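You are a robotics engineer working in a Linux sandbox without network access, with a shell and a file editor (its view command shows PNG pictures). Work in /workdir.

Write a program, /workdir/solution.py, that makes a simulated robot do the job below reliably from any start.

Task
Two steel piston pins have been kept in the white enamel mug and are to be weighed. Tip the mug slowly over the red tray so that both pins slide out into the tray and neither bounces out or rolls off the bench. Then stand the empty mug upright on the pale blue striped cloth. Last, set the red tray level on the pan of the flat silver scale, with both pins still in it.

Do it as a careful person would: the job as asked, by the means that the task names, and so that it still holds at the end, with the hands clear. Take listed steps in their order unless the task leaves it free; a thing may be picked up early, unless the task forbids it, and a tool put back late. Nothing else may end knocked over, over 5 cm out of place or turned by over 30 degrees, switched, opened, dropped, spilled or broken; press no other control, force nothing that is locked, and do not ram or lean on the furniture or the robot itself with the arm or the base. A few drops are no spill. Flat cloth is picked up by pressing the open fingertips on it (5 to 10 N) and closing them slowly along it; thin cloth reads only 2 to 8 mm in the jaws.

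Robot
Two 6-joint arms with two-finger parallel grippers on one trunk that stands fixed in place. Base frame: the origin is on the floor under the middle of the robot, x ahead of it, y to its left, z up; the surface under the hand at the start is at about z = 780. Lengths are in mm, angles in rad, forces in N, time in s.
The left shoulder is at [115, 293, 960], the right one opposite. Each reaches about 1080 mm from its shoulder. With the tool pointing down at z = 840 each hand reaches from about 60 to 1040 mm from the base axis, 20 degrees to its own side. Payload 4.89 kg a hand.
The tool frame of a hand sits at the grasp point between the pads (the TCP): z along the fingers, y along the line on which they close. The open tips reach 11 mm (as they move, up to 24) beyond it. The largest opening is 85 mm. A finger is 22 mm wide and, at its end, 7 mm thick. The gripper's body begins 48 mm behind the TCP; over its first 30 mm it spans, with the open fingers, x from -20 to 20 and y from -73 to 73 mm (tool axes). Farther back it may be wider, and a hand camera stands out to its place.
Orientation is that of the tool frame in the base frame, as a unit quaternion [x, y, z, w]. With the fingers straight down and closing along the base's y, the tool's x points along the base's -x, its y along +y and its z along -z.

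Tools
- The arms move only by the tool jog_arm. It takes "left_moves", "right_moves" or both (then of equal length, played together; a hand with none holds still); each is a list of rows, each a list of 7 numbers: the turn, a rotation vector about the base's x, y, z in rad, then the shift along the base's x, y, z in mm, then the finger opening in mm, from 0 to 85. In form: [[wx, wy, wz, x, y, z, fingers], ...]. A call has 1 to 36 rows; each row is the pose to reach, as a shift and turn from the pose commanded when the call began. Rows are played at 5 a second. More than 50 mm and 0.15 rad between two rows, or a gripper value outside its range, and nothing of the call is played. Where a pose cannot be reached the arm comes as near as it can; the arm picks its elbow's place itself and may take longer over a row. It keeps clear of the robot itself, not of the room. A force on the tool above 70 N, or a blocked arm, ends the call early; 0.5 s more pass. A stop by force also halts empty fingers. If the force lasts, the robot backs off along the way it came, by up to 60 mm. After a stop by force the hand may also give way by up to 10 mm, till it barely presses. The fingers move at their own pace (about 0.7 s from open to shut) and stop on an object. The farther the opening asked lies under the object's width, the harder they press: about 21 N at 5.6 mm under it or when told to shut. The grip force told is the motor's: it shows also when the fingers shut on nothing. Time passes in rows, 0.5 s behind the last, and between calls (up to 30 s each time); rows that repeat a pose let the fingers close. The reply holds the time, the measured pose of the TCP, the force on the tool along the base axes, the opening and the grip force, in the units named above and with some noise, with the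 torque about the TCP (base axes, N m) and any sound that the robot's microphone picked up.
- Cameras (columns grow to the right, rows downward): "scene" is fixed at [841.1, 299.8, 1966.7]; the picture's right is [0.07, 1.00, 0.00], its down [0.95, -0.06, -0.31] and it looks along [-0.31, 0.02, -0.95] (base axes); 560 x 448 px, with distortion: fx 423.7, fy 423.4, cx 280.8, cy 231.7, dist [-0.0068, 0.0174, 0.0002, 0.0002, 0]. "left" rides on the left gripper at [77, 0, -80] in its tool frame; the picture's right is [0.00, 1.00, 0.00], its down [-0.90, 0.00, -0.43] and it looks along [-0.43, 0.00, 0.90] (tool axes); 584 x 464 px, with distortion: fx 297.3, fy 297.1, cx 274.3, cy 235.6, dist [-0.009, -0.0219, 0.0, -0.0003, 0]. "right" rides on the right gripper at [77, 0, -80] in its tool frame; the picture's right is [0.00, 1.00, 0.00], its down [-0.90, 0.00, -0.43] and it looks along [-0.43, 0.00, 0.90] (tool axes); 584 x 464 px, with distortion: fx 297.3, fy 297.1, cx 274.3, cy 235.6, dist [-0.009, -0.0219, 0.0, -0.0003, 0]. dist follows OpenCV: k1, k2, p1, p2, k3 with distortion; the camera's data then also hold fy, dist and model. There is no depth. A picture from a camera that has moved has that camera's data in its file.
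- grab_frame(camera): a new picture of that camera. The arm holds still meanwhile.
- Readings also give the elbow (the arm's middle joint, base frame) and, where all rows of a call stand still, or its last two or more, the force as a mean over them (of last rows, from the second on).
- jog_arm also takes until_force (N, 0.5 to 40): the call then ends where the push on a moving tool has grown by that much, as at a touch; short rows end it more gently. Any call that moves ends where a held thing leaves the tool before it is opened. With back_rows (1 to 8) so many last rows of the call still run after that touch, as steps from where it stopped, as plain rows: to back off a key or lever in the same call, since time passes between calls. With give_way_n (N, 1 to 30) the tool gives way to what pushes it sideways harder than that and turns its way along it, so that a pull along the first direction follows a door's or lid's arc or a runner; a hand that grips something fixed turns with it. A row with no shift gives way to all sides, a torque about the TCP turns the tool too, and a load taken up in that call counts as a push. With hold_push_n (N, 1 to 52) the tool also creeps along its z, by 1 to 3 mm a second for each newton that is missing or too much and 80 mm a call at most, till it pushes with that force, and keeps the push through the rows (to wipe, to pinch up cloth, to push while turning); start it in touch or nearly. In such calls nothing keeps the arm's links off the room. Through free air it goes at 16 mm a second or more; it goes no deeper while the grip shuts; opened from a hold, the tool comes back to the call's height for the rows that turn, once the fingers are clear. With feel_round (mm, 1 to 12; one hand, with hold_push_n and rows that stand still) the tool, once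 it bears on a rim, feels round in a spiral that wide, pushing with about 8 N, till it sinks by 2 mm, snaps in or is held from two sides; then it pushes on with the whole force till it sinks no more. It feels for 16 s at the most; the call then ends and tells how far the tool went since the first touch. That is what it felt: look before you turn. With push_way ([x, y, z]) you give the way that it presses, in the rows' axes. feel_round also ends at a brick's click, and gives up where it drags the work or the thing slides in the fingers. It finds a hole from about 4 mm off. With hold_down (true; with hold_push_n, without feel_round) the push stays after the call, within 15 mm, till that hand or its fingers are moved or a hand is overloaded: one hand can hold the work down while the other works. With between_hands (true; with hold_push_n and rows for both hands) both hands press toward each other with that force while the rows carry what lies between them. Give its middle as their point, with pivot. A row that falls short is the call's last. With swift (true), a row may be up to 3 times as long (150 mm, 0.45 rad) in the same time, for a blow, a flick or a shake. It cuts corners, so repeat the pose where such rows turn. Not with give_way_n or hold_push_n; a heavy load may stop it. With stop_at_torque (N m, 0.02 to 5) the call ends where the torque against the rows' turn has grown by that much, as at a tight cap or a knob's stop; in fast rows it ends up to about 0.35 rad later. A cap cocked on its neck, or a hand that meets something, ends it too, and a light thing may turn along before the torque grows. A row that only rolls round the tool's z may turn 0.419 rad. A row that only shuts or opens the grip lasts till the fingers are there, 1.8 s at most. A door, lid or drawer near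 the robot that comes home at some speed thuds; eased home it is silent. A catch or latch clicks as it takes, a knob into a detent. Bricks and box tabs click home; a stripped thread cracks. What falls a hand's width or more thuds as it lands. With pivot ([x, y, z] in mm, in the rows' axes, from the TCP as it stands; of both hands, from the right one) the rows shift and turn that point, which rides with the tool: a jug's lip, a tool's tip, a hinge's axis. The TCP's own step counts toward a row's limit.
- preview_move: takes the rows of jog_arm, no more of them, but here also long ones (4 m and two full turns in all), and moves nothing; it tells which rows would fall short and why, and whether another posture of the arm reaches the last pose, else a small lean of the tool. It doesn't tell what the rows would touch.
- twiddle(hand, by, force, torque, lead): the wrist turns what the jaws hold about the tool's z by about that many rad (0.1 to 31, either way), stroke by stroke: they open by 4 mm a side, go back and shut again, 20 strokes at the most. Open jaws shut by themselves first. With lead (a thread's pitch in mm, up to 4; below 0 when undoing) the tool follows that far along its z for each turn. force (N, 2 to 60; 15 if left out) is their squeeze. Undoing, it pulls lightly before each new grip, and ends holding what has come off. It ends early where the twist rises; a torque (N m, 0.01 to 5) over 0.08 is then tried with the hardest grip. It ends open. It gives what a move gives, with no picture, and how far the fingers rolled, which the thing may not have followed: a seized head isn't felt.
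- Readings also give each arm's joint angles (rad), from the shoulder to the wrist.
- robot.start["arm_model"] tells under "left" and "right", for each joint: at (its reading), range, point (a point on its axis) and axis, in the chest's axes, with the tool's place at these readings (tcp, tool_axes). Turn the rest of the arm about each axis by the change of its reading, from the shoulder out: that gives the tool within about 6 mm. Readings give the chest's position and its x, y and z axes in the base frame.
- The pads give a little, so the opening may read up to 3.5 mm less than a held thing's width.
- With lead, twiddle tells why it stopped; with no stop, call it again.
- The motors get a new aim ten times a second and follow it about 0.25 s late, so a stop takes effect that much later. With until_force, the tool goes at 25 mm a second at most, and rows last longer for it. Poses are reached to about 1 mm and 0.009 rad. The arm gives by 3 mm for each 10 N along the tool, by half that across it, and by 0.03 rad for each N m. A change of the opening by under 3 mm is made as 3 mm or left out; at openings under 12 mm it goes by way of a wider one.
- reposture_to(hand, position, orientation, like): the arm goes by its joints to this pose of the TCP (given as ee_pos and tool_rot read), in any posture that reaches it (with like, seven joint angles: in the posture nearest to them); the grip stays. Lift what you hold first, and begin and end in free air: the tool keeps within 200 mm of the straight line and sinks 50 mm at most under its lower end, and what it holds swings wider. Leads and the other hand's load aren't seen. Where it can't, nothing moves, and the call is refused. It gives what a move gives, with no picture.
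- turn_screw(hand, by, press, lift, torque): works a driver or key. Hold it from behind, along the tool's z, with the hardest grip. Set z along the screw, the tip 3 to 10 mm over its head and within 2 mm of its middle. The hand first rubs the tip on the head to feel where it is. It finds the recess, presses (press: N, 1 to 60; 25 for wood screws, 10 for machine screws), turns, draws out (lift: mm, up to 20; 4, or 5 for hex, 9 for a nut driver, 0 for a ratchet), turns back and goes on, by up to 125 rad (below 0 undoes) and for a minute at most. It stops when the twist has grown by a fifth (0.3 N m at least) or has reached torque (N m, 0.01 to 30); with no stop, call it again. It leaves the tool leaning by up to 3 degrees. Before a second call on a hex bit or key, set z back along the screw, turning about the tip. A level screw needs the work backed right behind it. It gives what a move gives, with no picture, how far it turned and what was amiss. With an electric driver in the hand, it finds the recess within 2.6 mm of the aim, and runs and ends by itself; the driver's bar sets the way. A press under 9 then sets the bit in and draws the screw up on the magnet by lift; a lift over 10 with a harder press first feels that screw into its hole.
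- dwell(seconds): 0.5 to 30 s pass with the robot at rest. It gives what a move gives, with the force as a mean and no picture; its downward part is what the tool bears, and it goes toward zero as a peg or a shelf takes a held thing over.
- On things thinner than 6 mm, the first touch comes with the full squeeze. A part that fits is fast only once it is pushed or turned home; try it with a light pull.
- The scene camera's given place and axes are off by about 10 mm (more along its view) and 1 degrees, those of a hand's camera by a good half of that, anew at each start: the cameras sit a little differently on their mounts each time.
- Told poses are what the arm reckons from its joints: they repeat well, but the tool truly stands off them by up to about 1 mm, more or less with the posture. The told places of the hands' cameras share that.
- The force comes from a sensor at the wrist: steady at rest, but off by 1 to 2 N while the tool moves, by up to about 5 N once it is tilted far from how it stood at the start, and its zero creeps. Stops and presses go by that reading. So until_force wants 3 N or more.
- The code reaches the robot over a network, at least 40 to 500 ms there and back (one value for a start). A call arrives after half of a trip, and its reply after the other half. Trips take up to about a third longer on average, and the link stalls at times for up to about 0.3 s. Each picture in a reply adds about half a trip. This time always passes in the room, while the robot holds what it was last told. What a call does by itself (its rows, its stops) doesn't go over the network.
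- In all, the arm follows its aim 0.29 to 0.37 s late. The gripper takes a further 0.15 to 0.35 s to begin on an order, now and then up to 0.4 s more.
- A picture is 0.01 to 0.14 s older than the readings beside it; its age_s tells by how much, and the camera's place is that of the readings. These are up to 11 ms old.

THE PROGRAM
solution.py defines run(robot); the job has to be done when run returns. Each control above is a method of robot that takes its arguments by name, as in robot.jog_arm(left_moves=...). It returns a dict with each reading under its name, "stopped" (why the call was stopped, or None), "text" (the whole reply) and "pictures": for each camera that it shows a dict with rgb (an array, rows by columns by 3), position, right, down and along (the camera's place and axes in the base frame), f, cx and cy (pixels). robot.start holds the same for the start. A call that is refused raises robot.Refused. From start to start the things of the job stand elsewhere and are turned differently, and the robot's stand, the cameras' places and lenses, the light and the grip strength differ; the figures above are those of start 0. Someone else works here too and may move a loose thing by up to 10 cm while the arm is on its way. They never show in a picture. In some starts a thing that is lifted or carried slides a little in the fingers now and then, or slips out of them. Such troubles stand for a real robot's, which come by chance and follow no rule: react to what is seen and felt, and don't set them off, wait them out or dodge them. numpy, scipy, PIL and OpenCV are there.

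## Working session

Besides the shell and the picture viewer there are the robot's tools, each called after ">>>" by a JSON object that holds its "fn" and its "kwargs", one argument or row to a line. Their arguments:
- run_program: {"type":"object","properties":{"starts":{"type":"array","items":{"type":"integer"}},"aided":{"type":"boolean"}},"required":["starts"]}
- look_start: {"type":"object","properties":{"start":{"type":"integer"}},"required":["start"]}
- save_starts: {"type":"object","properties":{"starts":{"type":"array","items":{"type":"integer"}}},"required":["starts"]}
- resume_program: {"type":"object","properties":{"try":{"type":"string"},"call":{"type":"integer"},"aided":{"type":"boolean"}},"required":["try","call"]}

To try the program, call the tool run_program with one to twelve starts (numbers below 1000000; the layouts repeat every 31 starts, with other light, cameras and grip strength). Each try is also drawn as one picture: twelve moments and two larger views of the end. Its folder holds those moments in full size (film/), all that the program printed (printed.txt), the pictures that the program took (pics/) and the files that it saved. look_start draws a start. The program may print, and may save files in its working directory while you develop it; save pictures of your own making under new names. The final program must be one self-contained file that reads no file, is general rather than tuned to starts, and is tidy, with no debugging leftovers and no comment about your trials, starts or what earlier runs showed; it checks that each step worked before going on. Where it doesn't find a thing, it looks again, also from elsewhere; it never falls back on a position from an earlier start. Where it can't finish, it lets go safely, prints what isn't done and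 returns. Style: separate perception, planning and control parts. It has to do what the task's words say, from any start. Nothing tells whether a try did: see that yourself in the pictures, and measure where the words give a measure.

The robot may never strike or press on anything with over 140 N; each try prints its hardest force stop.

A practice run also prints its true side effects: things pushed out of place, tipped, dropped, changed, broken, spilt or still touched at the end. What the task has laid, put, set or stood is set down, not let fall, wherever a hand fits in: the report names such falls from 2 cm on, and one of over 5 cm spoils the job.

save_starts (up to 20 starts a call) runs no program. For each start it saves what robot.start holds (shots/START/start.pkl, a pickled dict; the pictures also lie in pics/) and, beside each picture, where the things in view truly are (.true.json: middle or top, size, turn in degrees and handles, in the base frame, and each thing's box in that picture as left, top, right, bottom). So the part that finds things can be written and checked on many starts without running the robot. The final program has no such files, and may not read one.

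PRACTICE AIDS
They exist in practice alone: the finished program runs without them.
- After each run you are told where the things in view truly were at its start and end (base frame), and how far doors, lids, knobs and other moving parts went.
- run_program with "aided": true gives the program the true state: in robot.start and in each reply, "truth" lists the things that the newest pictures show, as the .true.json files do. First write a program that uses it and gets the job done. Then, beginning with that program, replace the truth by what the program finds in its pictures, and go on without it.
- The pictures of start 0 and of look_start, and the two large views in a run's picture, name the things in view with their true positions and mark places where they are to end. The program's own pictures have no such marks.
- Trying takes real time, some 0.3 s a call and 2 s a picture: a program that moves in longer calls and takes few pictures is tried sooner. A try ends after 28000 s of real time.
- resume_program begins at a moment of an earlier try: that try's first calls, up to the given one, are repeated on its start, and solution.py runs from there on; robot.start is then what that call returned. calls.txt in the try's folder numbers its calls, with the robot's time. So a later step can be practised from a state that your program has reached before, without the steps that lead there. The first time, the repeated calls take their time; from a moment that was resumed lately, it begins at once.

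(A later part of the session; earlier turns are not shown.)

```bash
cd /workdir; cat dev/2_plan.py; cat dev/collect.py
```

```text
# ======================================================================================
# Planning
# ======================================================================================

TRAVEL_Z = BENCH + 220.0
MUG_CARRY = TRAY_HEIGHT + 20.0
POUR_BEGINS = 90.0
POUR_ENDS = 122.0
POUR_UTMOST = 138.0
LIP_LOWEST = 29.0
TRAY_GRIP_DEEP = 32.0
TRAY_GRIP_SHALLOW = 57.0
TRAY_OPENING = 17.0


def between(poses, step, turn_step):
    """Poses along the straight legs through the given ones, without the first."""
    out = []
    for a, b in zip(poses, poses[1:]):
        count = int(np.ceil(max(np.linalg.norm(b[:3] - a[:3]) / step,
                                np.linalg.norm(b[3:] - a[3:]) / turn_step, 1e-6)))
        out += [a + (b - a) * k / count for k in range(1, count + 1)]
    return out


class ArmModel:
    """Kinematics of one arm, to tell beforehand whether a path can be followed."""

    def __init__(self, start, side):
        model = start["arm_model"][side]
        chest, origin = np.array(start["chest axes"]).T, np.array(start["chest position"])
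        self.used = [i for i, axis in enumerate(model["axis"]) if np.linalg.norm(axis) > 0.5]
        self.home = np.array(model["at"])[self.used]
        self.limits = np.array(model["range"])[self.used]
        self.points = np.array(model["point"])[self.used] @ chest.T + origin
        axes = np.array(model["axis"])[self.used] @ chest.T
        self.axes = axes / np.linalg.norm(axes, axis=1)[:, None]
        self.tcp = chest @ model["tcp"] + origin
        self.tool = Rotation.from_matrix(chest @ np.array(model["tool_axes"]).T).as_matrix()

    def forward(self, joints):
        rotation, shift, points, axes = np.eye(3), np.zeros(3), [], []
        for point, axis, angle in zip(self.points, self.axes, np.degrees(joints - self.home)):
            points.append(rotation @ point + shift)
            axes.append(rotation @ axis)
            rotation = rotation @ turn(axis, angle)
            shift = points[-1] - rotation @ point
        return np.array(points), np.array(axes), rotation @ self.tcp + shift, rotation @ self.tool

    def solve(self, pose, joints):
        """Joint angles near the given ones for the pose; None if cramped or out of reach."""
        wanted = tool_axes(pose)
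        for _ in range(12):
            points, axes, tcp, tool = self.forward(joints)
            error = np.r_[(pose[:3] - tcp) / 300, Rotation.from_matrix(wanted @ tool.T).as_rotvec()]
            if np.abs(error).max() < 4e-3:
                return joints if self.at_ease(joints, points) else None
            jacobian = np.hstack([np.cross(axes, tcp - points) / 300, axes]).T
            step = np.linalg.solve(jacobian.T @ jacobian + 1e-4 * np.eye(6), jacobian.T @ error)
            joints = joints + step * min(1.0, 0.5 / np.abs(step).max())
        return None

    def at_ease(self, joints, points):
        in_range = np.all((joints > self.limits[:, 0] + 0.08) & (joints < self.limits[:, 1] - 0.08))
        wrist_bent = abs(np.sin(joints[4])) > 0.3
        wrist_high = points[3:5, 2].min() > CLUTTER_TOP + 50
        off_the_base = np.linalg.norm(points[4, :2] - points[0, :2]) > 190
        return bool(in_range and wrist_bent and wrist_high and off_the_base)

    def follow(self, poses, joints):
        """Joint angles at the end of the path, or None if it cannot be followed."""
        for pose in between(poses, 80.0, 15.0):
            joints = self.solve(pose, joints)
            if joints is None:
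                return None
        return joints

    def headings(self, heading, xy):
        """The heading, give or take a full turn, as the wrist can take it over this place."""
        middle = bearing(xy[:2] - self.points[0, :2]) + 195.0
        nearest = middle + wrap(heading - middle)
        return [h for h in (nearest, nearest - 360, nearest + 360) if abs(h - middle) < 215]


def plan_route(arm, here, joints, goal, then=(), height=TRAVEL_Z):
    """Waypoints over the clutter to the goal such that the poses after it can be followed too."""
    up, over = here.copy(), goal.copy()
    up[2], over[2] = max(here[2], height), max(goal[2], height)
    upright = np.array([1, 1, 1, 1, 0, 0])
    for route in ([up, over, goal], [up, up * upright, over * upright, over, goal]):
        if arm.follow([here, *route, *then], joints) is not None:
            return route
    return None


def viewpoint(target, heading, distance, slant=0.0):
    """Pose from which the hand camera sees the target above the fingers, slant off plumb."""
    pose = np.array([0, 0, 0, heading, slant + CAMERA_LEAN - 14.0, 0], float)
    sight = np.r_[np.sin(np.radians(slant)) * direction(heading), -np.cos(np.radians(slant))]
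    pose[:3] = target - distance * sight - tool_axes(pose) @ CAMERA_PLACE
    return pose


def nominal_grip(pitch, handle):
    """Round the body, low enough to pass under the rim and short enough to spare the palm."""
    fingers = tool_axes([0, 0, 0, 0, pitch, 0])[:, 2]
    return MugGrip(np.array([0.0, 0.0, 49.0]) - 5.0 * fingers, pitch, handle)


def mug_pose(grip, point, place, heading, tilt=0.0):
    """Tool pose that brings a point of the held mug to a place, the mug tipped forward by tilt."""
    tcp = place + turn(Z, heading) @ turn(Y, tilt) @ (grip.tcp - point)
    return np.r_[tcp, heading, grip.pitch - tilt, 0.0]


def standing_pose(grip, xy, heading, lift=0.0):
    return mug_pose(grip, np.zeros(3), np.r_[xy, BENCH + lift], heading)


def backed_off(pose, distance):
    return shifted(pose, -distance * tool_axes(pose)[:, 2])


def hand_points(opening):
    """Points on the outside of the gripper, its camera and its mount, in the tool frame."""
    camera = CAMERA_PLACE + box_corners((-14, 14), (-22, 0, 22), (-25, 8))
    mount = [circle(radius, z, 12) for radius, z in ((36, -85), (39, -110), (42, -140), (45, -190))]
    return np.vstack(gripper_parts(opening) + mount + [camera])


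def mug_grasps(arm, mug, tray):
    """Grips and their poses, best first. The handle has to point away from the palm."""
    for handle, pitch in product((0, 18, -18, 36, -36, 52, -52), (68, 62, 56)):
        grip = nominal_grip(pitch, handle)
        for heading in arm.headings(mug.yaw - handle, mug.xy):
            pose = standing_pose(grip, mug.xy, heading)
            points = hand_points(85) @ tool_axes(pose).T + pose[:3]
            swept = np.vstack([points - k * tool_axes(pose)[:, 2] for k in (0, 15, 30, 45)])
            near_tray = box_distance(tray.to_local(swept), TRAY_RIM) < 12
            if not np.any(near_tray & (swept[:, 2] < BENCH + TRAY_HEIGHT + 5)):
                yield grip, pose


def pour_pose(grip, tray, lip_xy, heading, tilt, least=LIP_LOWEST):
    """The lowest pose, with the lip over its place, at which mug and hand clear the tray."""
    lip = np.array([MUG_RIM, 0.0, MUG_HEIGHT])
    pose = mug_pose(grip, lip, np.r_[lip_xy, BENCH], heading, tilt)
    mug = mug_in_tool(np.vstack(mug_parts(grip.handle)), grip) @ tool_axes(pose).T + pose[:3]
    inside = box_distance(tray.to_local(mug), TRAY_INSIDE) < -6
    mug_needs = BENCH + np.where(inside, TRAY_FLOOR, TRAY_HEIGHT) + 5 - mug[:, 2]
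    hand = hand_points(2 * MUG_RADIUS) @ tool_axes(pose).T + pose[:3]
    hand_needs = BENCH + TRAY_HEIGHT + 5 - hand[:, 2]
    return shifted(pose, Z * max(mug_needs.max(), hand_needs.max(), least))


@dataclass
class Pour:
    """A way of pouring: the heading on arrival, and the heading and lip place while tipping."""
    arrival: float
    heading: float
    lip_local: np.ndarray

    def pose(self, grip, tray, tilt, least=LIP_LOWEST):
        return pour_pose(grip, tray, tray.to_base(self.lip_local), self.heading, tilt, least)

    def approach(self, grip, tray):
        """Upright over the tray, tipped until the hand hangs plumb, turned along the tray."""
        upright = standing_pose(grip, tray.xy, self.arrival, MUG_CARRY)
        turned = self.pose(grip, tray, grip.pitch, least=135.0)
        plumb = turned.copy()
        plumb[3] = self.arrival
        return [upright, plumb, turned]


def plan_pour(arm, grip, tray, here, joints):
    """Pour along the tray as nearly as the wrist allows, so that the pins land at its middle."""
    for skew, end in product((0, 8, -8, 16, -16, 24, -24, 32, -32), (0, 180)):
        lip_local = -30.0 * direction(end + skew)
        for heading in arm.headings(tray.yaw + end + skew, tray.xy):
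            for arrival in (here[3], 270.0, 240.0, 180.0):
                pour = Pour(arrival, heading, lip_local)
                approach = pour.approach(grip, tray)
                plumb_joints = arm.follow([here, *approach[:2]], joints)
                if plumb_joints is None:
                    continue
                tipping = [pour.pose(grip, tray, tilt) for tilt in (POUR_BEGINS, 110, POUR_ENDS + 4)]
                if arm.follow([*approach[1:], *tipping], plumb_joints) is not None:
                    return pour
                break
    return None


@dataclass
class TrayGrip:
    """The hand on a long wall of the tray: the place along it, which wall, and how deep."""
    along: float
    side: int
    height: float
    flip: float = 0.0

    def pose(self, tray, surface, tilt=0.0):
        """Tool pose for the tray on a surface, the held wall raised by tilting about the far edge."""
        hinge = np.array([self.along, -self.side * TRAY_FOOT[1], 0.0])
        held = np.array([self.along, self.side * TRAY_WALL, self.height])
        local = hinge + turn(X, self.side * tilt) @ (held - hinge)
        roll = self.side * tilt * np.cos(np.radians(self.flip))
        return np.r_[tray.to_base(local[:2]), surface + local[2], tray.yaw + self.flip, 0.0, roll]


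import pickle
class Hand:
    def __init__(s,robot,side):
        s.robot=robot; s.side=side; s.reply=robot.start; s.opening=85.; s.pose=np.array([0,0,0,180.,0,0]); s.take(robot.start)
    def take(s,reply,expected=None):
        s.reply=reply
        s.axes=Rotation.from_quat(reply[s.side+'_tool_rot']).as_matrix()
        h,p,r=Rotation.from_matrix(s.axes@np.diag([1.,-1,-1])).as_euler('ZYX',degrees=True)
        ref=s.pose[3] if expected is None else expected
        s.pose=np.r_[reply[s.side+'_ee_pos'],ref+wrap(h-ref),-p,r]
    def move(s,way,step=40,ts=7,**kw):
        rows=between([s.pose,*way],step,ts)
        while rows:
            n=min(len(rows),24); ch,rows=rows[:n],rows[n:]
            rr=[[*Rotation.from_matrix(tool_axes(p)@s.axes.T).as_rotvec().tolist(),*(p[:3]-s.pose[:3]).tolist(),s.opening] for p in ch]
            rep=s.robot.jog_arm(**{s.side+'_moves':rr},**kw)
            s.take(rep,ch[-1][3])
            if rep['stopped']: print('STOP',rep['time_s'],rep['stopped'],'w',rep[s.side+'_grip_width']); return False
            if np.abs(s.pose-ch[-1]).max()>3: print('OFF',s.pose,ch[-1],rep['text'])
            if 'sound' in rep['text'] or 'heard' in rep['text']: print([l for l in rep['text'].split('\n') if 'sound' in l or 'heard' in l])
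        return True
    def grip(s,w):
        s.opening=float(w); s.take(s.robot.jog_arm(**{s.side+'_moves':[[0,0,0,0,0,0,s.opening]]}))
def run(robot):
    np.set_printoptions(precision=1,suppress=True)
    log=[]
    try: job(robot,log)
    finally: pickle.dump(log,open('log.pkl','wb'))
def job(robot,log):
    L=Hand(robot,'left'); R=Hand(robot,'right'); arm=ArmModel(robot.start,'left'); known={}; shown={}
    def note(tag,cam,rep):
        pins=[t for t in rep['truth'] if 'piston pin' in t['name']]
        for t in rep['truth']: known[t['name']]=t
        if pins: known['pins']=pins
        log.append(dict(tag=tag,cam=cam,pic=rep['pictures'][cam],truth=rep['truth'],known=dict(known),pose=L.pose.copy(),opening=L.reply['left_grip_width']))
        s=''
        for t in rep['truth']:
            if any(k in t['name'] for k in ('mug','red reject','piston pin','rag','scale pan')):
                s+=' | %s %s y%s t%s'%(t['name'].split()[-1],[int(v) for v in t.get('centre',t.get('top'))],t.get('yaw',''),t.get('tilt',''))
        print(tag,L.reply['time_s'],'w',L.reply['left_grip_width'],'F',L.reply['left_contact_force'][2],s)
    def look(tag,cam='left'): note(tag,cam,robot.grab_frame(camera=cam))
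    def q(): return np.array(L.reply['left_joint angles'])[arm.used]
    def travel(goal,**kw):
        r=plan_route(arm,L.pose,q(),goal,**kw)
        if r is None: print('NO ROUTE',goal); return False
        return L.move(r)
    def mug():
        t=known['enamel mug']; return Thing(np.array(t['centre'][:2])-15.5*direction(t['yaw']),t['yaw'])
    def tray():
        t=known['red reject tray']; return Thing(np.array(t['centre'][:2]),t['yaw'])
    def cloth(): return Thing(np.array(known['cotton rag']['centre'][:2]))
    def pan(): return Thing(np.array(known['bench scale pan']['top'][:2]))
    note('start','left',robot.start)
    R.move([np.array([420,-420,1180,180,0,0.])])
    travel(np.array([430,450,1200,180,0,0.])); look('over'); look('scene','scene')
    m=np.r_[mug().xy,830]
    travel(viewpoint(np.r_[pan().xy-[18,0],798],180,330)); look('scale')
    travel(viewpoint(np.r_[tray().xy,810],180,330)); look('tray')
    travel(viewpoint(m,140,300,0)); look('cal1')
    travel(viewpoint(m,230,300,-15)); look('cal2')
    travel(viewpoint(m,320,300,0)); look('cal3')
    travel(viewpoint(m,270,300,25)); look('cal4')
    travel(viewpoint(np.r_[mug().xy,860],270,200,0)); look('mugtop')
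    for grip,pose in mug_grasps(arm,mug(),tray()):
        r=plan_route(arm,L.pose,q(),backed_off(pose,80),then=[pose],height=BENCH+170)
        if r: break
    print('grasp',grip,pose)
    L.move(r); look('pregrasp')
    pose=standing_pose(grip,mug().xy,pose[3])
    L.move([backed_off(pose,30)],20); L.move([pose],5,until_force=8); look('ingrasp'); L.grip(0); look('gripped')
    L.move([shifted(pose,Z*20)],5); look('lifted')
    L.move([shifted(pose,Z*MUG_CARRY)],12); look('lifted2')
    if L.reply['left_grip_width']<70: return
    pour=plan_pour(arm,grip,tray(),L.pose,q()); print(pour,tray())
    a=pour.approach(grip,tray())
    L.move(a[:1],25); look('arrive'); L.move(a[1:],20,5); look('turned')
    if L.reply['left_grip_width']<70: return
    L.move([pour.pose(grip,tray(),POUR_BEGINS,70),pour.pose(grip,tray(),98)],10,3); look('t98')
    L.move([pour.pose(grip,tray(),t) for t in np.arange(100,POUR_ENDS+1,2)],5,0.7); look('tend')
    L.move([shifted(L.pose,Z*60)],8); look('tup')
    L.move([a[2]],20,6); look('back'); L.move(a[1::-1],30,7); look('upright')
    p=standing_pose(grip,cloth().xy,pour.arrival,MUG_CARRY)
    print('cloth reach',arm.follow([L.pose,p,shifted(p,-Z*MUG_CARRY)],q()))
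    L.move([backed_off(p,120)*[1,1,0,1,1,1]+[0,0,p[2]+40,0,0,0]],30); look('cloth')
    p=standing_pose(grip,cloth().xy,pour.arrival,0)
    L.move([shifted(p,Z*MUG_CARRY),shifted(p,Z*12)],20); L.move([shifted(p,-Z*6)],2.5,until_force=4); look('set')
    L.grip(85); L.move([backed_off(L.pose,90)],15); look('released')
    travel(viewpoint(np.r_[pan().xy-[18,0],798],180,300)); look('scale2')
    t=tray(); t.yaw=arm.headings(t.yaw,t.xy)[0]; 
    if abs(t.yaw-225)>90: t.yaw-=180*np.sign(t.yaw-225)
    travel(viewpoint(np.r_[t.xy,800],t.yaw,270)); look('pins')
    t.xy=tray().xy
    P=t.to_local(np.array([p['centre'] for p in known['pins']])); print('pins',P,[wrap(p['yaw']+90-t.yaw,180) for p in known['pins']])
    side=-1 if P[:,1].max()>-P[:,1].min() else 1
    g=TrayGrip(P[:,0].sum()*1.7/4.7,side,TRAY_GRIP_SHALLOW); L.opening=TRAY_OPENING
    travel(shifted(g.pose(t,BENCH),Z*40),height=BENCH+130); look('pretray')
    L.move([g.pose(t,BENCH)],8,until_force=6); L.grip(0)
    L.move([g.pose(t,BENCH,6)],2,1); L.take(robot.dwell(seconds=1)); look('tilt1'); L.move([g.pose(t,BENCH)],2,1); L.grip(TRAY_OPENING); look('flat')
    P=t.to_local(np.array([p['centre'] for p in known['pins']])); print('pins',P,[wrap(p['yaw']+90-t.yaw,180) for p in known['pins']])
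    g=TrayGrip(P[:,0].sum()*1.7/4.7,side,TRAY_GRIP_DEEP)
    L.move([g.pose(t,BENCH+25)],8);L.move([g.pose(t,BENCH)],5,until_force=6); L.grip(0)
    L.move([g.pose(t,BENCH,3),g.pose(t,BENCH+15,3)],3,1); look('traylift')
    L.move([g.pose(t,BENCH+110,3)],12); look('traylift2')
    if L.reply['left_grip_width']<2: return
    s=Thing(pan().xy,90+180*np.round((t.yaw-90)/180)); s.yaw=min(max(s.yaw,90),270)
    print('place',t.yaw,s.yaw,arm.follow([L.pose,g.pose(s,BENCH+110,3),g.pose(s,SCALE_TOP)],q()))
    L.move([g.pose(s,BENCH+110,3)],20,3); look('overscale')
    L.move([g.pose(s,SCALE_TOP+10)],10,1); L.move([g.pose(s,SCALE_TOP-8)],2.5,until_force=6); look('onscale')
    L.grip(TRAY_OPENING); L.move([shifted(L.pose,Z*60)],10); L.opening=85
    travel(viewpoint(np.r_[s.xy,820],s.yaw,300)); look('final'); look('finalscene','scene')
```

```bash
cd /workdir; for s in 15 6; do echo == $s; ls runs/008_start$s; cut -c1-260 runs/008_start$s/printed.txt | grep -v '^left_\|^right_\|^chest' | head -90; done
```

```text
== 15
calls.txt
film
film.png
log.pkl
pics
printed.txt
solution.py
start 0.0 w 85.2 F 0.0  | mug [340, 325, 820] y-90.0 t0 | tray [329, 513, 802] y-22.0 t0 | pin [324, 340, 817] y-90.0 t0 | pin [356, 340, 817] y-90.0 t0 | rag [363, 98, 781] y t | pan [818, 325, 798] y-90.0 t
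over 4.7 w 85.2 F 0.0  | mug [340, 325, 820] y-90.0 t0 | tray [329, 513, 802] y-22.0 t0 | pin [324, 340, 817] y-90.0 t0 | pin [356, 340, 817] y-90.0 t0 | rag [363, 98, 781] y t | pan [818, 325, 798] y-90.0 t
scene 4.7 w 85.2 F 0.0  | mug [340, 325, 820] y-90.0 t0 | tray [329, 513, 802] y-22.0 t0 | pin [324, 340, 817] y-90.0 t0 | pin [356, 340, 817] y-90.0 t0 | rag [363, 98, 781] y t | pan [818, 325, 798] y-90.0 t
scale 8.8 w 85.2 F 0.0  | mug [340, 325, 820] y-90.0 t0 | tray [329, 513, 802] y-22.0 t0 | pin [324, 340, 817] y-90.0 t0 | pin [356, 340, 817] y-90.0 t0 | rag [363, 98, 781] y t | pan [818, 325, 798] y-90.0 t
tray 12.9 w 85.2 F -0.3  | mug [340, 325, 820] y-90.0 t0 | tray [329, 513, 802] y-22.0 t0 | pin [324, 340, 817] y-90.0 t0 | pin [356, 340, 817] y-90.0 t0 | rag [363, 98, 781] y t | pan [818, 325, 798] y-90.0 t
cal1 15.5 w 85.2 F -0.1  | mug [340, 325, 820] y-90.0 t0 | tray [329, 513, 802] y-22.0 t0 | pin [324, 340, 817] y-90.0 t0 | pin [356, 340, 817] y-90.0 t0 | rag [363, 98, 781] y t | pan [818, 325, 798] y-90.0 t
cal2 19.7 w 85.2 F 0.2  | mug [340, 325, 820] y-90.0 t0 | tray [329, 513, 802] y-22.0 t0 | pin [324, 340, 817] y-90.0 t0 | pin [356, 340, 817] y-90.0 t0 | rag [363, 98, 781] y t | pan [818, 325, 798] y-90.0 t
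NO ROUTE [ 294.4  378.7 1036.3  320.    11.5    0. ]
cal3 19.7 w 85.2 F 0.2  | mug [340, 325, 820] y-90.0 t0 | tray [329, 513, 802] y-22.0 t0 | pin [324, 340, 817] y-90.0 t0 | pin [356, 340, 817] y-90.0 t0 | rag [363, 98, 781] y t | pan [818, 325, 798] y-90.0 t
cal4 23.1 w 85.2 F 0.4  | mug [340, 325, 820] y-90.0 t0 | tray [329, 513, 802] y-22.0 t0 | pin [324, 340, 817] y-90.0 t0 | pin [356, 340, 817] y-90.0 t0 | rag [363, 98, 781] y t | pan [818, 325, 798] y-90.0 t
mugtop 25.3 w 85.2 F 0.7  | mug [340, 325, 820] y-90.0 t0 | tray [329, 513, 802] y-22.0 t0 | pin [324, 340, 817] y-90.0 t0 | pin [356, 340, 817] y-90.0 t0 | rag [363, 98, 781] y t | pan [818, 325, 798] y-90.0 t
grasp MugGrip(tcp=array([-4.4,  0. , 51.3]), pitch=62, handle=0) [340.  344.9 831.3 270.   62.    0. ]
pregrasp 28.7 w 85.2 F 0.7  | mug [340, 325, 820] y-90.0 t0 | tray [329, 513, 802] y-22.0 t0 | pin [324, 340, 817] y-90.0 t0 | pin [356, 340, 817] y-90.0 t0 | rag [363, 98, 781] y t | pan [818, 325, 798] y-90.0 t
STOP 32.5 stopped in row 7 (left hand): the force on the tool changed by as much as was asked; the commanded pose now lies on the row's line, as far along as the tool got w 85.2
ingrasp 32.5 w 85.2 F 0.6  | mug [340, 325, 820] y-90.0 t0 | tray [329, 512, 802] y-21.0 t0 | pin [324, 340, 817] y-90.0 t0 | pin [356, 340, 817] y-90.0 t0 | rag [363, 98, 781] y t | pan [818, 325, 798] y-90.0 t
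gripped 34.7 w 80.0 F 0.3  | mug [340, 325, 820] y-90.0 t0 | tray [329, 512, 802] y-21.0 t0 | pin [324, 340, 817] y-90.0 t0 | pin [356, 340, 817] y-90.0 t0 | rag [363, 98, 781] y t | pan [818, 325, 798] y-90.0 t
lifted 36.6 w 80.0 F -5.2  | mug [340, 323, 839] y-90.0 t0 | tray [329, 512, 802] y-21.0 t0 | pin [324, 338, 836] y-90.0 t0 | pin [356, 338, 836] y-90.0 t0 | rag [363, 98, 781] y t | pan [818, 325, 798] y-90.0 t
lifted2 39.1 w 80.0 F -4.9  | mug [340, 333, 864] y-90.0 t24 | tray [329, 512, 802] y-21.0 t0 | pin [327, 330, 859] y-95.0 t24 | pin [353, 330, 859] y-82.0 t24 | rag [363, 98, 781] y t | pan [818, 325, 798] y-90.0 t
Pour(arrival=np.float64(269.9704205424655), heading=307.0, lip_local=array([-25.4,  15.9])) Thing(xy=array([329., 512.]), yaw=-21.0)
arrive 42.3 w 80.0 F 3.9  | mug [329, 506, 866] y-91.0 t23 | tray [314, 587, 802] y-13.0 t0 | pin [317, 502, 861] y-95.0 t23 | pin [343, 502, 861] y-82.0 t23 | rag [363, 98, 781] y t | pan [818, 325, 798] y-90.0 t
turned 47.7 w 80.0 F -5.0  | mug [268, 593, 919] y-66.0 t87 | tray [312, 595, 802] y-13.0 t0 | pin [256, 588, 913] y-109.0 t87 | pin [277, 604, 914] y12.0 t87 | rag [363, 98, 781] y t | pan [818, 325, 798] y-90.0 t
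t98 51.3 w 80.0 F -1.5  | mug [258, 660, 892] y128.0 t122 | tray [312, 598, 802] y-13.0 t0 | pin [242, 618, 797] y40.0 t90 | pin [292, 637, 797] y55.0 t90 | rag [363, 98, 781] y t | pan [818, 325, 798] y-90.0 t
tend 60.5 w 80.0 F -1.8  | mug [271, 645, 896] y127.0 t143 | tray [312, 598, 802] y-13.0 t0 | pin [249, 623, 797] y39.0 t90 | pin [287, 631, 797] y55.0 t90 | rag [363, 98, 781] y t | pan [818, 325, 798] y-90.0 t
tup 63.0 w 80.0 F -2.2  | mug [271, 644, 956] y127.0 t144 | tray [312, 598, 802] y-13.0 t0 | pin [249, 623, 797] y39.0 t90 | pin [287, 631, 797] y55.0 t90 | rag [363, 98, 781] y t | pan [818, 325, 798] y-90.0 t
back 66.0 w 80.0 F -1.0  | mug [270, 592, 918] y-58.0 t84 | tray [312, 598, 802] y-13.0 t0 | pin [249, 623, 797] y39.0 t90 | pin [287, 631, 797] y55.0 t90 | rag [363, 98, 781] y t | pan [818, 325, 798] y-90.0 t
upright 70.0 w 80.0 F -1.0  | mug [328, 499, 865] y-90.0 t15 | tray [312, 598, 802] y-13.0 t0 | pin [249, 623, 797] y39.0 t90 | pin [287, 631, 797] y55.0 t90 | rag [363, 98, 781] y t | pan [818, 325, 798] y-90.0 t
cloth reach [-0.1  0.4  2.7  2.9  0.5  1.4]
cloth 73.2 w 80.0 F -1.1  | mug [363, 190, 906] y-90.0 t16 | tray [312, 598, 802] y-13.0 t0 | pin [249, 623, 797] y39.0 t90 | pin [287, 631, 797] y55.0 t90 | rag [363, 98, 781] y t | pan [818, 325, 798] y-90.0 t
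OFF [364.  103.9 847.  269.2  62.8   0.6] [363.  102.4 843.3 270.   62.    0. ] time_s: 76.0
left joints allow a turn about the tool's z of: [4.363, -1.571]
STOP 77.1 stopped in row 2 (left hand): the force on the tool changed by as much as was asked; the commanded pose now lies on the row's line, as far along as the tool got w 80.0
set 77.1 w 80.0 F -0.9  | mug [364, 83, 824] y-90.0 t9 | tray [312, 598, 802] y-13.0 t0 | pin [249, 623, 797] y39.0 t90 | pin [287, 631, 797] y55.0 t90 | rag [363, 92, 781] y t | pan [818, 325, 798] y-90.0 t
released 80.5 w 85.6 F -1.1  | mug [363, 171, 859] y-91.0 t8 | tray [312, 598, 802] y-13.0 t0 | pin [249, 623, 797] y39.0 t90 | pin [287, 631, 797] y55.0 t90 | rag [363, 91, 781] y t | pan [818, 325, 798] y-90.0 t
scale2 85.3 w 85.2 F -1.3  | mug [846, 324, 968] y179.0 t20 | tray [312, 598, 802] y-13.0 t0 | pin [249, 623, 797] y39.0 t90 | pin [287, 631, 797] y55.0 t90 | rag [363, 91, 781] y t | pan [818, 325, 798] y-90.0 t
['heard: click']
pins 89.7 w 85.2 F 0.0  | mug [446, 545, 820] y-107.0 t0 | tray [303, 600, 802] y-13.0 t0 | pin [244, 625, 797] y39.0 t90 | pin [283, 633, 797] y54.0 t90 | rag [363, 91, 781] y t | pan [818, 325, 798] y-90.0 t
pins [[ 63.1 -11.1]
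 [ 26.9 -27.7]] [np.float64(-38.0), np.float64(-23.0)]
NO ROUTE [258.5 551.8 877.  167.    0.    0. ]
pretray 89.7 w 85.2 F 0.0  | mug [446, 545, 820] y-107.0 t0 | tray [303, 600, 802] y-13.0 t0 | pin [244, 625, 797] y39.0 t90 | pin [283, 633, 797] y54.0 t90 | rag [363, 91, 781] y t | pan [818, 325, 798] y-90.0 t
STOP 98.0 stopped in row 23 (left hand): the force on the tool changed by as much as was asked; the commanded pose now lies on the row's line, as far along as the tool got w 16.8
tilt1 103.2 w 0.0 F 0.1  | mug [446, 545, 820] y-107.0 t0 | tray [303, 600, 802] y-13.0 t0 | pin [244, 625, 797] y39.0 t90 | pin [283, 633, 797] y54.0 t90 | rag [363, 91, 781] y t | pan [818, 325, 798] y-90.0 t
OFF [259.2 554.1 842.9 167.    0.   -0.2] [258.5 551.8 837.  167.    0.    0. ] time_s: 105.5
left joints allow a turn about the tool's z of: [1.571, -4.363]
flat 107.8 w 16.4 F 1.4  | mug [446, 545, 820] y-107.0 t0 | tray [301, 592, 802] y-13.0 t0 | pin [245, 619, 797] y39.0 t90 | pin [283, 628, 797] y54.0 t90 | rag [363, 91, 781] y t | pan [818, 325, 798] y-90.0 t
pins [[ 60.8  -5.5]
 [ 25.8 -22.8]] [np.float64(-38.0), np.float64(-23.0)]
OFF [259.  552.7 842.8 167.1   0.3   0.4] [259.7 551.5 837.  167.    0.    0. ] time_s: 108.9
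left hand out of reach, approached as far as the arm can: row 1 (row 1: the arm would meet the robot's body; short by 5.0 mm and 0.0 rad)
left joints allow a turn about the tool's z of: [1.571, -4.363]
OFF [259.1 552.7 842.7 167.    0.2   0.5] [259.7 551.5 812.  167.    0.    0. ] time_s: 109.9
left hand out of reach, approached as far as the arm can: row 1 (row 1: the arm would meet the robot's body; short by 4.0 mm and 0.0 rad)
left joints allow a turn about the tool's z of: [1.571, -4.363]
OFF [258.7 550.4 842.6 167.1   0.    0.7] [260.1 553.3 833.  167.    0.    3. ] time_s: 112.4
left hand out of reach, approached as far as the arm can: row 2 (row 2: the arm would meet the robot's body; short by 5.0 mm and 0.0 rad)
left joints allow a turn about the tool's z of: [1.571, -4.363]
traylift 112.4 w 0.0 F 25.4  | mug [446, 545, 820] y-107.0 t0 | tray [302, 597, 802] y-13.0 t0 | pin [244, 622, 797] y39.0 t90 | pin [283, 631, 797] y55.0 t90 | rag [363, 91, 781] y t | pan [818, 325, 798] y-90.0 t
OFF [259.8 553.9 919.9 166.6  -0.1   2.5] [260.1 553.3 928.  167.    0.    3. ] time_s: 115.0
left joints allow a turn about the tool's z of: [1.571, -4.363]
traylift2 115.0 w 0.0 F 0.0  | mug [446, 545, 820] y-107.0 t0 | tray [302, 597, 802] y-13.0 t0 | pin [244, 622, 797] y39.0 t90 | pin [283, 631, 797] y55.0 t90 | rag [363, 91, 781] y t | pan [818, 325, 798] y-90.0 t
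== 6
calls.txt
film
film.png
log.pkl
pics
printed.txt
solution.py
start 0.0 w 85.2 F 0.0  | mug [340, 225, 820] y-90.0 t0 | tray [308, 557, 802] y-73.0 t0 | pin [324, 240, 817] y-90.0 t0 | pin [356, 240, 817] y-90.0 t0 | rag [363, -2, 781] y t | pan [818, 225, 798] y-90.0 t
over 5.0 w 85.2 F 0.3  | mug [340, 225, 820] y-90.0 t0 | tray [308, 557, 802] y-73.0 t0 | pin [324, 240, 817] y-90.0 t0 | pin [356, 240, 817] y-90.0 t0 | rag [363, -2, 781] y t | pan [818, 225, 798] y-90.0 t
scene 5.0 w 85.2 F 0.3  | mug [340, 225, 820] y-90.0 t0 | tray [308, 557, 802] y-73.0 t0 | pin [324, 240, 817] y-90.0 t0 | pin [356, 240, 817] y-90.0 t0 | rag [363, -2, 781] y t | pan [818, 225, 798] y-90.0 t
NO ROUTE [ 859.5  225.  1034.3  180.    11.5    0. ]
scale 5.0 w 85.2 F 0.3  | mug [340, 225, 820] y-90.0 t0 | tray [308, 557, 802] y-73.0 t0 | pin [324, 240, 817] y-90.0 t0 | pin [356, 240, 817] y-90.0 t0 | rag [363, -2, 781] y t | pan [818, 225, 798] y-90.0 t
tray 7.8 w 85.2 F -0.5  | mug [340, 225, 820] y-90.0 t0 | tray [308, 557, 802] y-73.0 t0 | pin [324, 240, 817] y-90.0 t0 | pin [356, 240, 817] y-90.0 t0 | rag [363, -2, 781] y t | pan [818, 225, 798] y-90.0 t
cal1 10.9 w 85.2 F 0.3  | mug [340, 225, 820] y-90.0 t0 | tray [308, 557, 802] y-73.0 t0 | pin [324, 240, 817] y-90.0 t0 | pin [356, 240, 817] y-90.0 t0 | rag [363, -2, 781] y t | pan [818, 225, 798] y-90.0 t
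cal2 15.1 w 85.2 F 0.2  | mug [340, 225, 820] y-90.0 t0 | tray [308, 557, 802] y-73.0 t0 | pin [324, 240, 817] y-90.0 t0 | pin [356, 240, 817] y-90.0 t0 | rag [363, -2, 781] y t | pan [818, 225, 798] y-90.0 t
NO ROUTE [ 294.4  278.7 1036.3  320.    11.5    0. ]
cal3 15.1 w 85.2 F 0.2  | mug [340, 225, 820] y-90.0 t0 | tray [308, 557, 802] y-73.0 t0 | pin [324, 240, 817] y-90.0 t0 | pin [356, 240, 817] y-90.0 t0 | rag [363, -2, 781] y t | pan [818, 225, 798] y-90.0 t
cal4 18.6 w 85.2 F -0.5  | mug [340, 225, 820] y-90.0 t0 | tray [308, 557, 802] y-73.0 t0 | pin [324, 240, 817] y-90.0 t0 | pin [356, 240, 817] y-90.0 t0 | rag [363, -2, 781] y t | pan [818, 225, 798] y-90.0 t
mugtop 20.7 w 85.2 F -0.1  | mug [340, 225, 820] y-90.0 t0 | tray [308, 557, 802] y-73.0 t0 | pin [324, 240, 817] y-90.0 t0 | pin [356, 240, 817] y-90.0 t0 | rag [363, -2, 781] y t | pan [818, 225, 798] y-90.0 t
grasp MugGrip(tcp=array([-4.6,  0. , 50.9]), pitch=68, handle=0) [340.  245.1 830.9 270.   68.    0. ]
pregrasp 24.3 w 85.2 F -1.4  | mug [340, 225, 820] y-90.0 t0 | tray [308, 557, 802] y-73.0 t0 | pin [324, 240, 817] y-90.0 t0 | pin [356, 240, 817] y-90.0 t0 | rag [363, -2, 781] y t | pan [818, 225, 798] y-90.0 t
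ingrasp 28.0 w 85.2 F -1.6  | mug [340, 225, 820] y-90.0 t0 | tray [308, 557, 802] y-73.0 t0 | pin [324, 240, 817] y-90.0 t0 | pin [356, 240, 817] y-90.0 t0 | rag [363, -2, 781] y t | pan [818, 225, 798] y-90.0 t
gripped 30.4 w 80.0 F -1.7  | mug [340, 225, 820] y-90.0 t0 | tray [308, 557, 802] y-73.0 t0 | pin [324, 240, 817] y-90.0 t0 | pin [356, 240, 817] y-90.0 t0 | rag [363, -2, 781] y t | pan [818, 225, 798] y-90.0 t
lifted 32.1 w 80.0 F -6.3  | mug [340, 225, 839] y-90.0 t0 | tray [308, 557, 802] y-73.0 t0 | pin [324, 240, 836] y-90.0 t0 | pin [356, 240, 836] y-90.0 t0 | rag [363, -2, 781] y t | pan [818, 225, 798] y-90.0 t
lifted2 33.9 w 80.0 F -7.0  | mug [341, 225, 885] y-90.0 t0 | tray [308, 557, 802] y-73.0 t0 | pin [325, 240, 882] y-90.0 t0 | pin [357, 240, 882] y-90.0 t0 | rag [363, -2, 781] y t | pan [818, 225, 798] y-90.0 t
Pour(arrival=np.float64(270.0), heading=287.0, lip_local=array([-30.,  -0.])) Thing(xy=array([308., 557.]), yaw=-73.0)
arrive 37.5 w 80.0 F -6.9  | mug [308, 542, 884] y-90.0 t0 | tray [308, 557, 802] y-73.0 t0 | pin [292, 557, 881] y-90.0 t0 | pin [324, 557, 881] y-90.0 t0 | rag [363, -2, 781] y t | pan [818, 225, 798] y-90.0 t
turned 42.0 w 80.0 F -5.1  | mug [286, 631, 926] y-73.0 t68 | tray [308, 557, 802] y-73.0 t0 | pin [273, 628, 921] y-99.0 t68 | pin [298, 636, 920] y-54.0 t68 | rag [363, -2, 781] y t | pan [818, 225, 798] y-90.0 t
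t98 45.3 w 80.0 F -4.4  | mug [288, 620, 849] y106.0 t98 | tray [308, 557, 802] y-73.0 t0 | pin [274, 619, 844] y159.0 t98 | pin [299, 627, 843] y66.0 t98 | rag [363, -2, 781] y t | pan [818, 225, 798] y-90.0 t
tend 54.3 w 80.0 F 0.7  | mug [293, 604, 852] y106.0 t122 | tray [308, 557, 802] y-73.0 t0 | pin [299, 528, 797] y17.0 t90 | pin [342, 541, 797] y-166.0 t90 | rag [363, -2, 781] y t | pan [818, 225, 798] y-90.0 t
tup 56.8 w 80.0 F 0.2  | mug [293, 605, 913] y106.0 t122 | tray [308, 557, 802] y-73.0 t0 | pin [299, 528, 797] y17.0 t90 | pin [342, 541, 797] y-166.0 t90 | rag [363, -2, 781] y t | pan [818, 225, 798] y-90.0 t
back 59.6 w 80.0 F -1.2  | mug [286, 632, 925] y-73.0 t68 | tray [308, 557, 802] y-73.0 t0 | pin [299, 528, 797] y17.0 t90 | pin [342, 541, 797] y-166.0 t90 | rag [363, -2, 781] y t | pan [818, 225, 798] y-90.0 t
upright 63.1 w 80.0 F -3.0  | mug [308, 541, 884] y-90.0 t0 | tray [308, 557, 802] y-73.0 t0 | pin [299, 528, 797] y17.0 t90 | pin [342, 541, 797] y-166.0 t90 | rag [363, -2, 781] y t | pan [818, 225, 798] y-90.0 t
cloth reach None
cloth 67.3 w 80.0 F -3.4  | mug [363, 93, 925] y-90.0 t0 | tray [308, 557, 802] y-73.0 t0 | pin [299, 528, 797] y17.0 t90 | pin [342, 541, 797] y-166.0 t90 | rag [363, -2, 781] y t | pan [818, 225, 798] y-90.0 t
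STOP 72.1 stopped in row 7 (left hand): the force on the tool changed by as much as was asked; the commanded pose now lies on the row's line, as far along as the tool got w 80.0
set 72.1 w 80.0 F -0.8  | mug [363, -18, 821] y-90.0 t0 | tray [308, 557, 802] y-73.0 t0 | pin [299, 528, 797] y17.0 t90 | pin [342, 541, 797] y-166.0 t90 | rag [363, -2, 781] y t | pan [818, 225, 798] y-90.0 t
released 75.6 w 85.2 F -2.5  | mug [363, -18, 821] y-90.0 t0 | tray [308, 557, 802] y-73.0 t0 | pin [299, 528, 797] y17.0 t90 | pin [342, 541, 797] y-166.0 t90 | rag [363, -2, 781] y t | pan [818, 225, 798] y-90.0 t
NO ROUTE [ 859.5  225.  1004.3  180.    11.5    0. ]
scale2 75.6 w 85.2 F -2.5  | mug [363, -18, 821] y-90.0 t0 | tray [308, 557, 802] y-73.0 t0 | pin [299, 528, 797] y17.0 t90 | pin [342, 541, 797] y-166.0 t90 | rag [363, -2, 781] y t | pan [818, 225, 798] y-90.0 t
NO ROUTE [290.6 613.9 976.3 287.   11.5   0. ]
pins 75.6 w 85.2 F -2.5  | mug [363, -18, 821] y-90.0 t0 | tray [308, 557, 802] y-73.0 t0 | pin [299, 528, 797] y17.0 t90 | pin [342, 541, 797] y-166.0 t90 | rag [363, -2, 781] y t | pan [818, 225, 798] y-90.0 t
pins [[ 25.1 -17.1]
 [ 25.2  27.8]] [0.0, -3.0]
NO ROUTE [258.8 522.9 877.  287.    0.    0. ]
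pretray 75.6 w 85.2 F -2.5  | mug [363, -18, 821] y-90.0 t0 | tray [308, 557, 802] y-73.0 t0 | pin [299, 528, 797] y17.0 t90 | pin [342, 541, 797] y-166.0 t90 | rag [363, -2, 781] y t | pan [818, 225, 798] y-90.0 t
OFF [282.7 421.8 843.  282.7  15.8  -0.2] [275.1 453.9 841.5 284.4  10.8  -0. ] time_s: 92.0
left hand out of reach, approached as far as the arm can: row 21 (row 21: the arm would meet the robot's body; short by 10.0 mm and 0.035 rad)
left joints allow a turn about the tool's z of: [0.175, -0.175]
OFF [282.7 421.8 843.  282.7  15.8  -0.2] [258.8 522.9 837.  287.    0.    0. ] time_s: 93.0
left hand out of reach, approached as far as the arm can: row 1 (row 1: the arm would meet the robot's body; short by 41.0 mm and 0.105 rad)
left joints allow a turn about the tool's z of: [0.175, -0.175]
tilt1 108.9 w 0.0 F 0.1  | mug [363, -18, 821] y-90.0 t0 | tray [313, 625, 802] y-88.0 t0 | pin [297, 595, 797] y3.0 t90 | pin [343, 599, 797] y179.0 t90 | rag [363, -2, 781] y t | pan [818, 225, 798] y-90.0 t
OFF [263.3 524.7 848.4 287.    0.2  -1.4] [258.8 522.9 837.  287.    0.    0. ] time_s: 111.2
left hand out of reach, approached as far as the arm can: row 7 (row 7: the arm would meet the robot's body; short by 4.0 mm and 0.035 rad)
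left joints allow a turn about the tool's z of: [3.84, -2.269]
flat 113.0 w 16.8 F 3.4  | mug [363, -18, 821] y-90.0 t0 | tray [313, 625, 802] y-88.0 t0 | pin [298, 595, 797] y3.0 t90 | pin [343, 600, 797] y179.0 t90 | rag [363, -2, 781] y t | pan [818, 225, 798] y-90.0 t
pins [[-39.3   1.5]
 [-30.9  46. ]] [-14.0, -18.0]
OFF [262.2 527.6 848.7 287.    0.7  -0.9] [246.1 564.6 837.  287.    0.    0. ] time_s: 114.1
left hand out of reach, approached as far as the arm can: row 1 (row 1: the arm would meet the robot's body; short by 3.0 mm and 0.0 rad)
left joints allow a turn about the tool's z of: [3.84, -2.269]
OFF [262.1 527.9 848.6 287.    0.7  -0.9] [246.1 564.6 812.  287.    0.   -0. ] time_s: 115.1
left hand out of reach, approached as far as the arm can: row 1 (row 1: the arm would meet the robot's body; short by 4.0 mm and 0.0 rad)
left joints allow a turn about the tool's z of: [3.84, -2.269]
STOP 120.2 stopped in row 15 (left hand): the force on the tool passed its limit at 70 N (the readings are from after the stop); the commanded pose is now the measured one w 0.0
traylift 120.2 w 0.0 F 4.7  | mug [363, -18, 821] y-90.0 t0 | tray [303, 656, 802] y-91.0 t0 | pin [290, 621, 797] y-180.0 t90 | pin [336, 624, 797] y176.0 t90 | rag [363, -2, 781] y t | pan [818, 225, 798] y-90.0 t
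traylift2 122.5 w 0.0 F -0.4  | mug [363, -18, 821] y-90.0 t0 | tray [303, 656, 802] y-91.0 t0 | pin [290, 621, 797] y-180.0 t90 | pin [336, 624, 797] y176.0 t90 | rag [363, -2, 781] y t | pan [818, 225, 798] y-90.0 t
```

```bash
cd /workdir; for s in 2; do echo == $s; cut -c1-230 runs/008_start$s/printed.txt | grep -v '^left_\|^right_\|^chest' | sed -n '12,70p'; done; tail -5 runs/008_start12/printed.txt | cut -c1-200; ls runs/008_start15/pics | head -80; cat tools/mont.py
```

```text
== 2
grasp MugGrip(tcp=array([-4.6,  0. , 50.9]), pitch=68, handle=0) [340.  345.1 830.9 270.   68.    0. ]
pregrasp 35.6 w 85.2 F 0.3  | mug [340, 325, 820] y-90.0 t0 | tray [379, 697, 802] y71.0 t0 | pin [324, 340, 817] y-90.0 t0 | pin [356, 340, 817] y-90.0 t0 | rag [363, 98, 781] y t | pan [818, 325, 798] y-90.0 t
ingrasp 40.0 w 85.2 F 0.0  | mug [340, 325, 820] y-90.0 t0 | tray [379, 697, 802] y71.0 t0 | pin [324, 340, 817] y-90.0 t0 | pin [356, 340, 817] y-90.0 t0 | rag [363, 98, 781] y t | pan [818, 325, 798] y-90.0 t
gripped 42.8 w 80.0 F -0.3  | mug [340, 325, 820] y-90.0 t0 | tray [379, 697, 802] y71.0 t0 | pin [324, 340, 817] y-90.0 t0 | pin [356, 340, 817] y-90.0 t0 | rag [363, 98, 781] y t | pan [818, 325, 798] y-90.0 t
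lifted 45.2 w 80.0 F -5.1  | mug [340, 324, 839] y-90.0 t0 | tray [379, 697, 802] y71.0 t0 | pin [324, 339, 836] y-90.0 t0 | pin [356, 338, 836] y-90.0 t0 | rag [363, 98, 781] y t | pan [818, 325, 798] y-90.0 t
lifted2 47.5 w 80.0 F -5.1  | mug [339, 324, 885] y-90.0 t0 | tray [379, 697, 802] y71.0 t0 | pin [323, 339, 882] y-90.0 t0 | pin [355, 339, 882] y-90.0 t0 | rag [363, 98, 781] y t | pan [818, 325, 798] y-90.0 t
Pour(arrival=np.float64(270.2363833994771), heading=87.0, lip_local=array([-28.8,  -8.3])) Thing(xy=array([379., 697.]), yaw=71.0)
arrive 52.6 w 80.0 F -5.4  | mug [379, 681, 881] y-90.0 t0 | tray [379, 697, 802] y71.0 t0 | pin [363, 696, 878] y-90.0 t0 | pin [395, 696, 878] y-90.0 t0 | rag [363, 98, 781] y t | pan [818, 325, 798] y-90.0 t
turned 66.5 w 80.0 F -5.3  | mug [374, 616, 911] y88.0 t61 | tray [379, 697, 802] y71.0 t0 | pin [387, 615, 905] y69.0 t61 | pin [361, 617, 905] y104.0 t61 | rag [363, 98, 781] y t | pan [818, 325, 798] y-90.0 t
OFF [376.5 646.6 870.7  86.9 -30.7  -0.5] [376.3 644.9 867.1  87.  -30.    0. ] time_s: 70.5
left joints allow a turn about the tool's z of: [0.175, -5.76]
t98 70.5 w 80.0 F 5.6  | mug [375, 619, 845] y-90.0 t101 | tray [379, 695, 802] y71.0 t0 | pin [389, 615, 840] y-53.0 t101 | pin [362, 616, 840] y-126.0 t101 | rag [363, 98, 781] y t | pan [818, 325, 798] y-90.0 t
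tend 80.3 w 80.0 F -1.5  | mug [374, 630, 851] y-94.0 t125 | tray [379, 695, 802] y71.0 t0 | pin [395, 697, 797] y-4.0 t90 | pin [365, 697, 797] y-179.0 t90 | rag [363, 98, 781] y t | pan [818, 325, 798] y-90.0 t
tup 83.5 w 80.0 F -1.7  | mug [375, 629, 911] y-94.0 t125 | tray [379, 695, 802] y71.0 t0 | pin [395, 697, 797] y-4.0 t90 | pin [365, 697, 797] y-179.0 t90 | rag [363, 98, 781] y t | pan [818, 325, 798] y-90.0 t
back 87.0 w 80.0 F -1.1  | mug [375, 612, 913] y86.0 t71 | tray [379, 695, 802] y71.0 t0 | pin [395, 697, 797] y-4.0 t90 | pin [365, 697, 797] y-179.0 t90 | rag [363, 98, 781] y t | pan [818, 325, 798] y-90.0 t
upright 97.0 w 80.0 F -0.7  | mug [379, 667, 875] y-90.0 t6 | tray [379, 695, 802] y71.0 t0 | pin [395, 697, 797] y-4.0 t90 | pin [365, 697, 797] y-179.0 t90 | rag [363, 98, 781] y t | pan [818, 325, 798] y-90.0 t
cloth reach [-0.1  0.4  2.7  2.8  0.4  1.2]
cloth 102.0 w 80.0 F -1.8  | mug [362, 181, 910] y-90.0 t2 | tray [379, 695, 802] y71.0 t0 | pin [395, 697, 797] y-4.0 t90 | pin [365, 697, 797] y-179.0 t90 | rag [363, 98, 781] y t | pan [818, 325, 798] y-90.0 t
OFF [363.5 102.2 846.5 270.2  68.4  -0.1] [363.  102.6 842.9 270.2  68.    0. ] time_s: 105.3
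left joints allow a turn about the tool's z of: [4.189, -1.745]
STOP 106.6 stopped in row 2 (left hand): the force on the tool changed by as much as was asked; the commanded pose now lies on the row's line, as far along as the tool got w 80.0
set 106.6 w 80.0 F 5.6  | mug [363, 70, 821] y-90.0 t0 | tray [379, 695, 802] y71.0 t0 | pin [395, 697, 797] y-4.0 t90 | pin [365, 697, 797] y-179.0 t90 | rag [364, 98, 781] y t | pan [818, 325, 798] y-90.0 t
released 111.6 w 85.2 F 0.0  | mug [363, 70, 821] y-90.0 t0 | tray [379, 695, 802] y71.0 t0 | pin [395, 697, 797] y-4.0 t90 | pin [365, 697, 797] y-179.0 t90 | rag [363, 99, 781] y t | pan [818, 325, 798] y-90.0 t
scale2 117.4 w 85.2 F 0.0  | mug [363, 70, 821] y-90.0 t0 | tray [379, 695, 802] y71.0 t0 | pin [395, 697, 797] y-4.0 t90 | pin [365, 697, 797] y-179.0 t90 | rag [363, 99, 781] y t | pan [818, 325, 798] y-90.0 t
pins 122.8 w 85.2 F 0.0  | mug [363, 70, 821] y-90.0 t0 | tray [379, 695, 802] y71.0 t0 | pin [395, 697, 797] y-4.0 t90 | pin [365, 697, 797] y-179.0 t90 | rag [363, 99, 781] y t | pan [818, 325, 798] y-90.0 t
pins [[ -7.1  14.5]
 [  2.7 -13.9]] [np.float64(15.0), np.float64(20.0)]
pretray 126.4 w 17.2 F 0.6  | mug [363, 70, 821] y-90.0 t0 | tray [379, 695, 802] y71.0 t0 | pin [395, 697, 797] y-4.0 t90 | pin [365, 697, 797] y-179.0 t90 | rag [363, 99, 781] y t | pan [818, 325, 798] y-90.0 t
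tilt1 135.4 w 4.0 F -0.5  | mug [363, 70, 821] y-90.0 t0 | tray [388, 692, 808] y71.0 t5 | pin [432, 692, 799] y171.0 t89 | pin [405, 694, 801] y176.0 t89 | rag [363, 99, 781] y t | pan [818, 325, 798] y-90.0 t
flat 139.9 w 16.8 F 0.4  | mug [363, 70, 821] y-90.0 t0 | tray [384, 693, 802] y71.0 t0 | pin [429, 693, 797] y171.0 t90 | pin [394, 696, 797] y173.0 t90 | rag [363, 99, 781] y t | pan [818, 325, 798] y-90.0 t
pins [[-14.4  47.9]
 [ -5.8  13.9]] [np.float64(10.0), np.float64(12.0)]
traylift 148.1 w 4.0 F -5.1  | mug [363, 70, 821] y-90.0 t0 | tray [385, 692, 819] y71.0 t4 | pin [430, 692, 810] y172.0 t89 | pin [403, 694, 812] y175.0 t89 | rag [363, 99, 781] y t | pan [818, 325, 798] y-90.0 t
traylift2 151.2 w 4.0 F -4.9  | mug [363, 70, 821] y-90.0 t0 | tray [385, 692, 915] y71.0 t4 | pin [430, 692, 907] y172.0 t89 | pin [403, 694, 909] y175.0 t89 | rag [363, 99, 781] y t | pan [818, 325, 798] y-90.0 t
place 251.0 270.0 [-0.1  0.7  1.5  2.2  1.6  1.5]
overscale 159.9 w 4.0 F -5.5  | mug [363, 70, 821] y-90.0 t0 | tray [825, 325, 914] y90.0 t4 | pin [866, 340, 905] y-169.0 t89 | pin [841, 333, 907] y-165.0 t89 | rag [363, 99, 781] y t | pan [818, 325, 798] y-90.0 t
STOP 165.8 stopped in row 8 (left hand): the force on the tool changed by as much as was asked; the commanded pose now lies on the row's line, as far along as the tool got w 4.0
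onscale 165.8 w 4.0 F -1.8  | mug [363, 70, 821] y-90.0 t0 | tray [824, 325, 820] y90.0 t0 | pin [867, 339, 815] y-170.0 t90 | pin [841, 332, 815] y-169.0 t90 | rag [363, 99, 781] y t | pan [818, 325, 798] y-90.0 t
final 172.6 w 84.8 F 0.3  | mug [363, 70, 821] y-90.0 t0 | tray [824, 325, 820] y90.0 t0 | pin [867, 339, 815] y-170.0 t90 | pin [841, 332, 815] y-169.0 t90 | rag [363, 99, 781] y t | pan [818, 325, 798] y-90.0 t
finalscene 172.6 w 84.8 F 0.3  | mug [363, 70, 821] y-90.0 t0 | tray [824, 325, 820] y90.0 t0 | pin [867, 339, 815] y-170.0 t90 | pin [841, 332, 815] y-169.0 t90 | rag [363, 99, 781] y t | pan [818, 325, 798] y-90.0 t
         ~~~^^^^^^^^^^^
  File "solution.py", line 425, in job
    a=pour.approach(grip,tray())
      ^^^^^^^^^^^^^
AttributeError: 'NoneType' object has no attribute 'approach'
000_left.json
000_left.png
000_right.json
000_right.png
000_scene.json
000_scene.png
003_left.json
003_left.png
004_scene.json
004_scene.png
006_left.json
006_left.png
009_left.json
009_left.png
011_left.json
011_left.png
014_left.json
014_left.png
015_left.json
015_left.png
017_left.json
017_left.png
020_left.json
020_left.png
022_left.json
022_left.png
026_left.json
026_left.png
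028_left.json
028_left.png
030_left.json
030_left.png
033_left.json
033_left.png
035_left.json
035_left.png
038_left.json
038_left.png
040_left.json
040_left.png
044_left.json
044_left.png
047_left.json
047_left.png
049_left.json
049_left.png
052_left.json
052_left.png
054_left.json
054_left.png
058_left.json
058_left.png
061_left.json
061_left.png
064_left.json
064_left.png
066_left.json
066_left.png
067_left.json
067_left.png
074_left.json
074_left.png
077_left.json
077_left.png
083_left.json
083_left.png
086_left.json
086_left.png
import sys,cv2,numpy as np
out=sys.argv[1]; cols=int(sys.argv[2]); sc=float(sys.argv[3]); fs=sys.argv[4:]
ims=[cv2.imread(f) for f in fs]
ims=[cv2.resize(i,None,fx=sc,fy=sc,interpolation=cv2.INTER_AREA if sc<1 else cv2.INTER_CUBIC) for i in ims]
h=max(i.shape[0] for i in ims);w=max(i.shape[1] for i in ims)
rows=(len(ims)+cols-1)//cols
M=np.zeros((rows*h,cols*w,3),np.uint8)
for k,i in enumerate(ims):
    cv2.putText(i,fs[k][-28:],(3,12),0,0.4,(0,255,255),1)
    M[k//cols*h:k//cols*h+i.shape[0],k%cols*w:k%cols*w+i.shape[1]]=i
cv2.imwrite(out,M)
```

```bash
cd /workdir; P=runs/008_start15/pics; python tools/mont.py view/a.png 3 0.85 $P/020_left.png $P/022_left.png $P/026_left.png $P/028_left.png $P/030_left.png $P/033_left.png $P/044_left.png $P/054_left.png $P/061_left.png
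```

```text
(no output)
```

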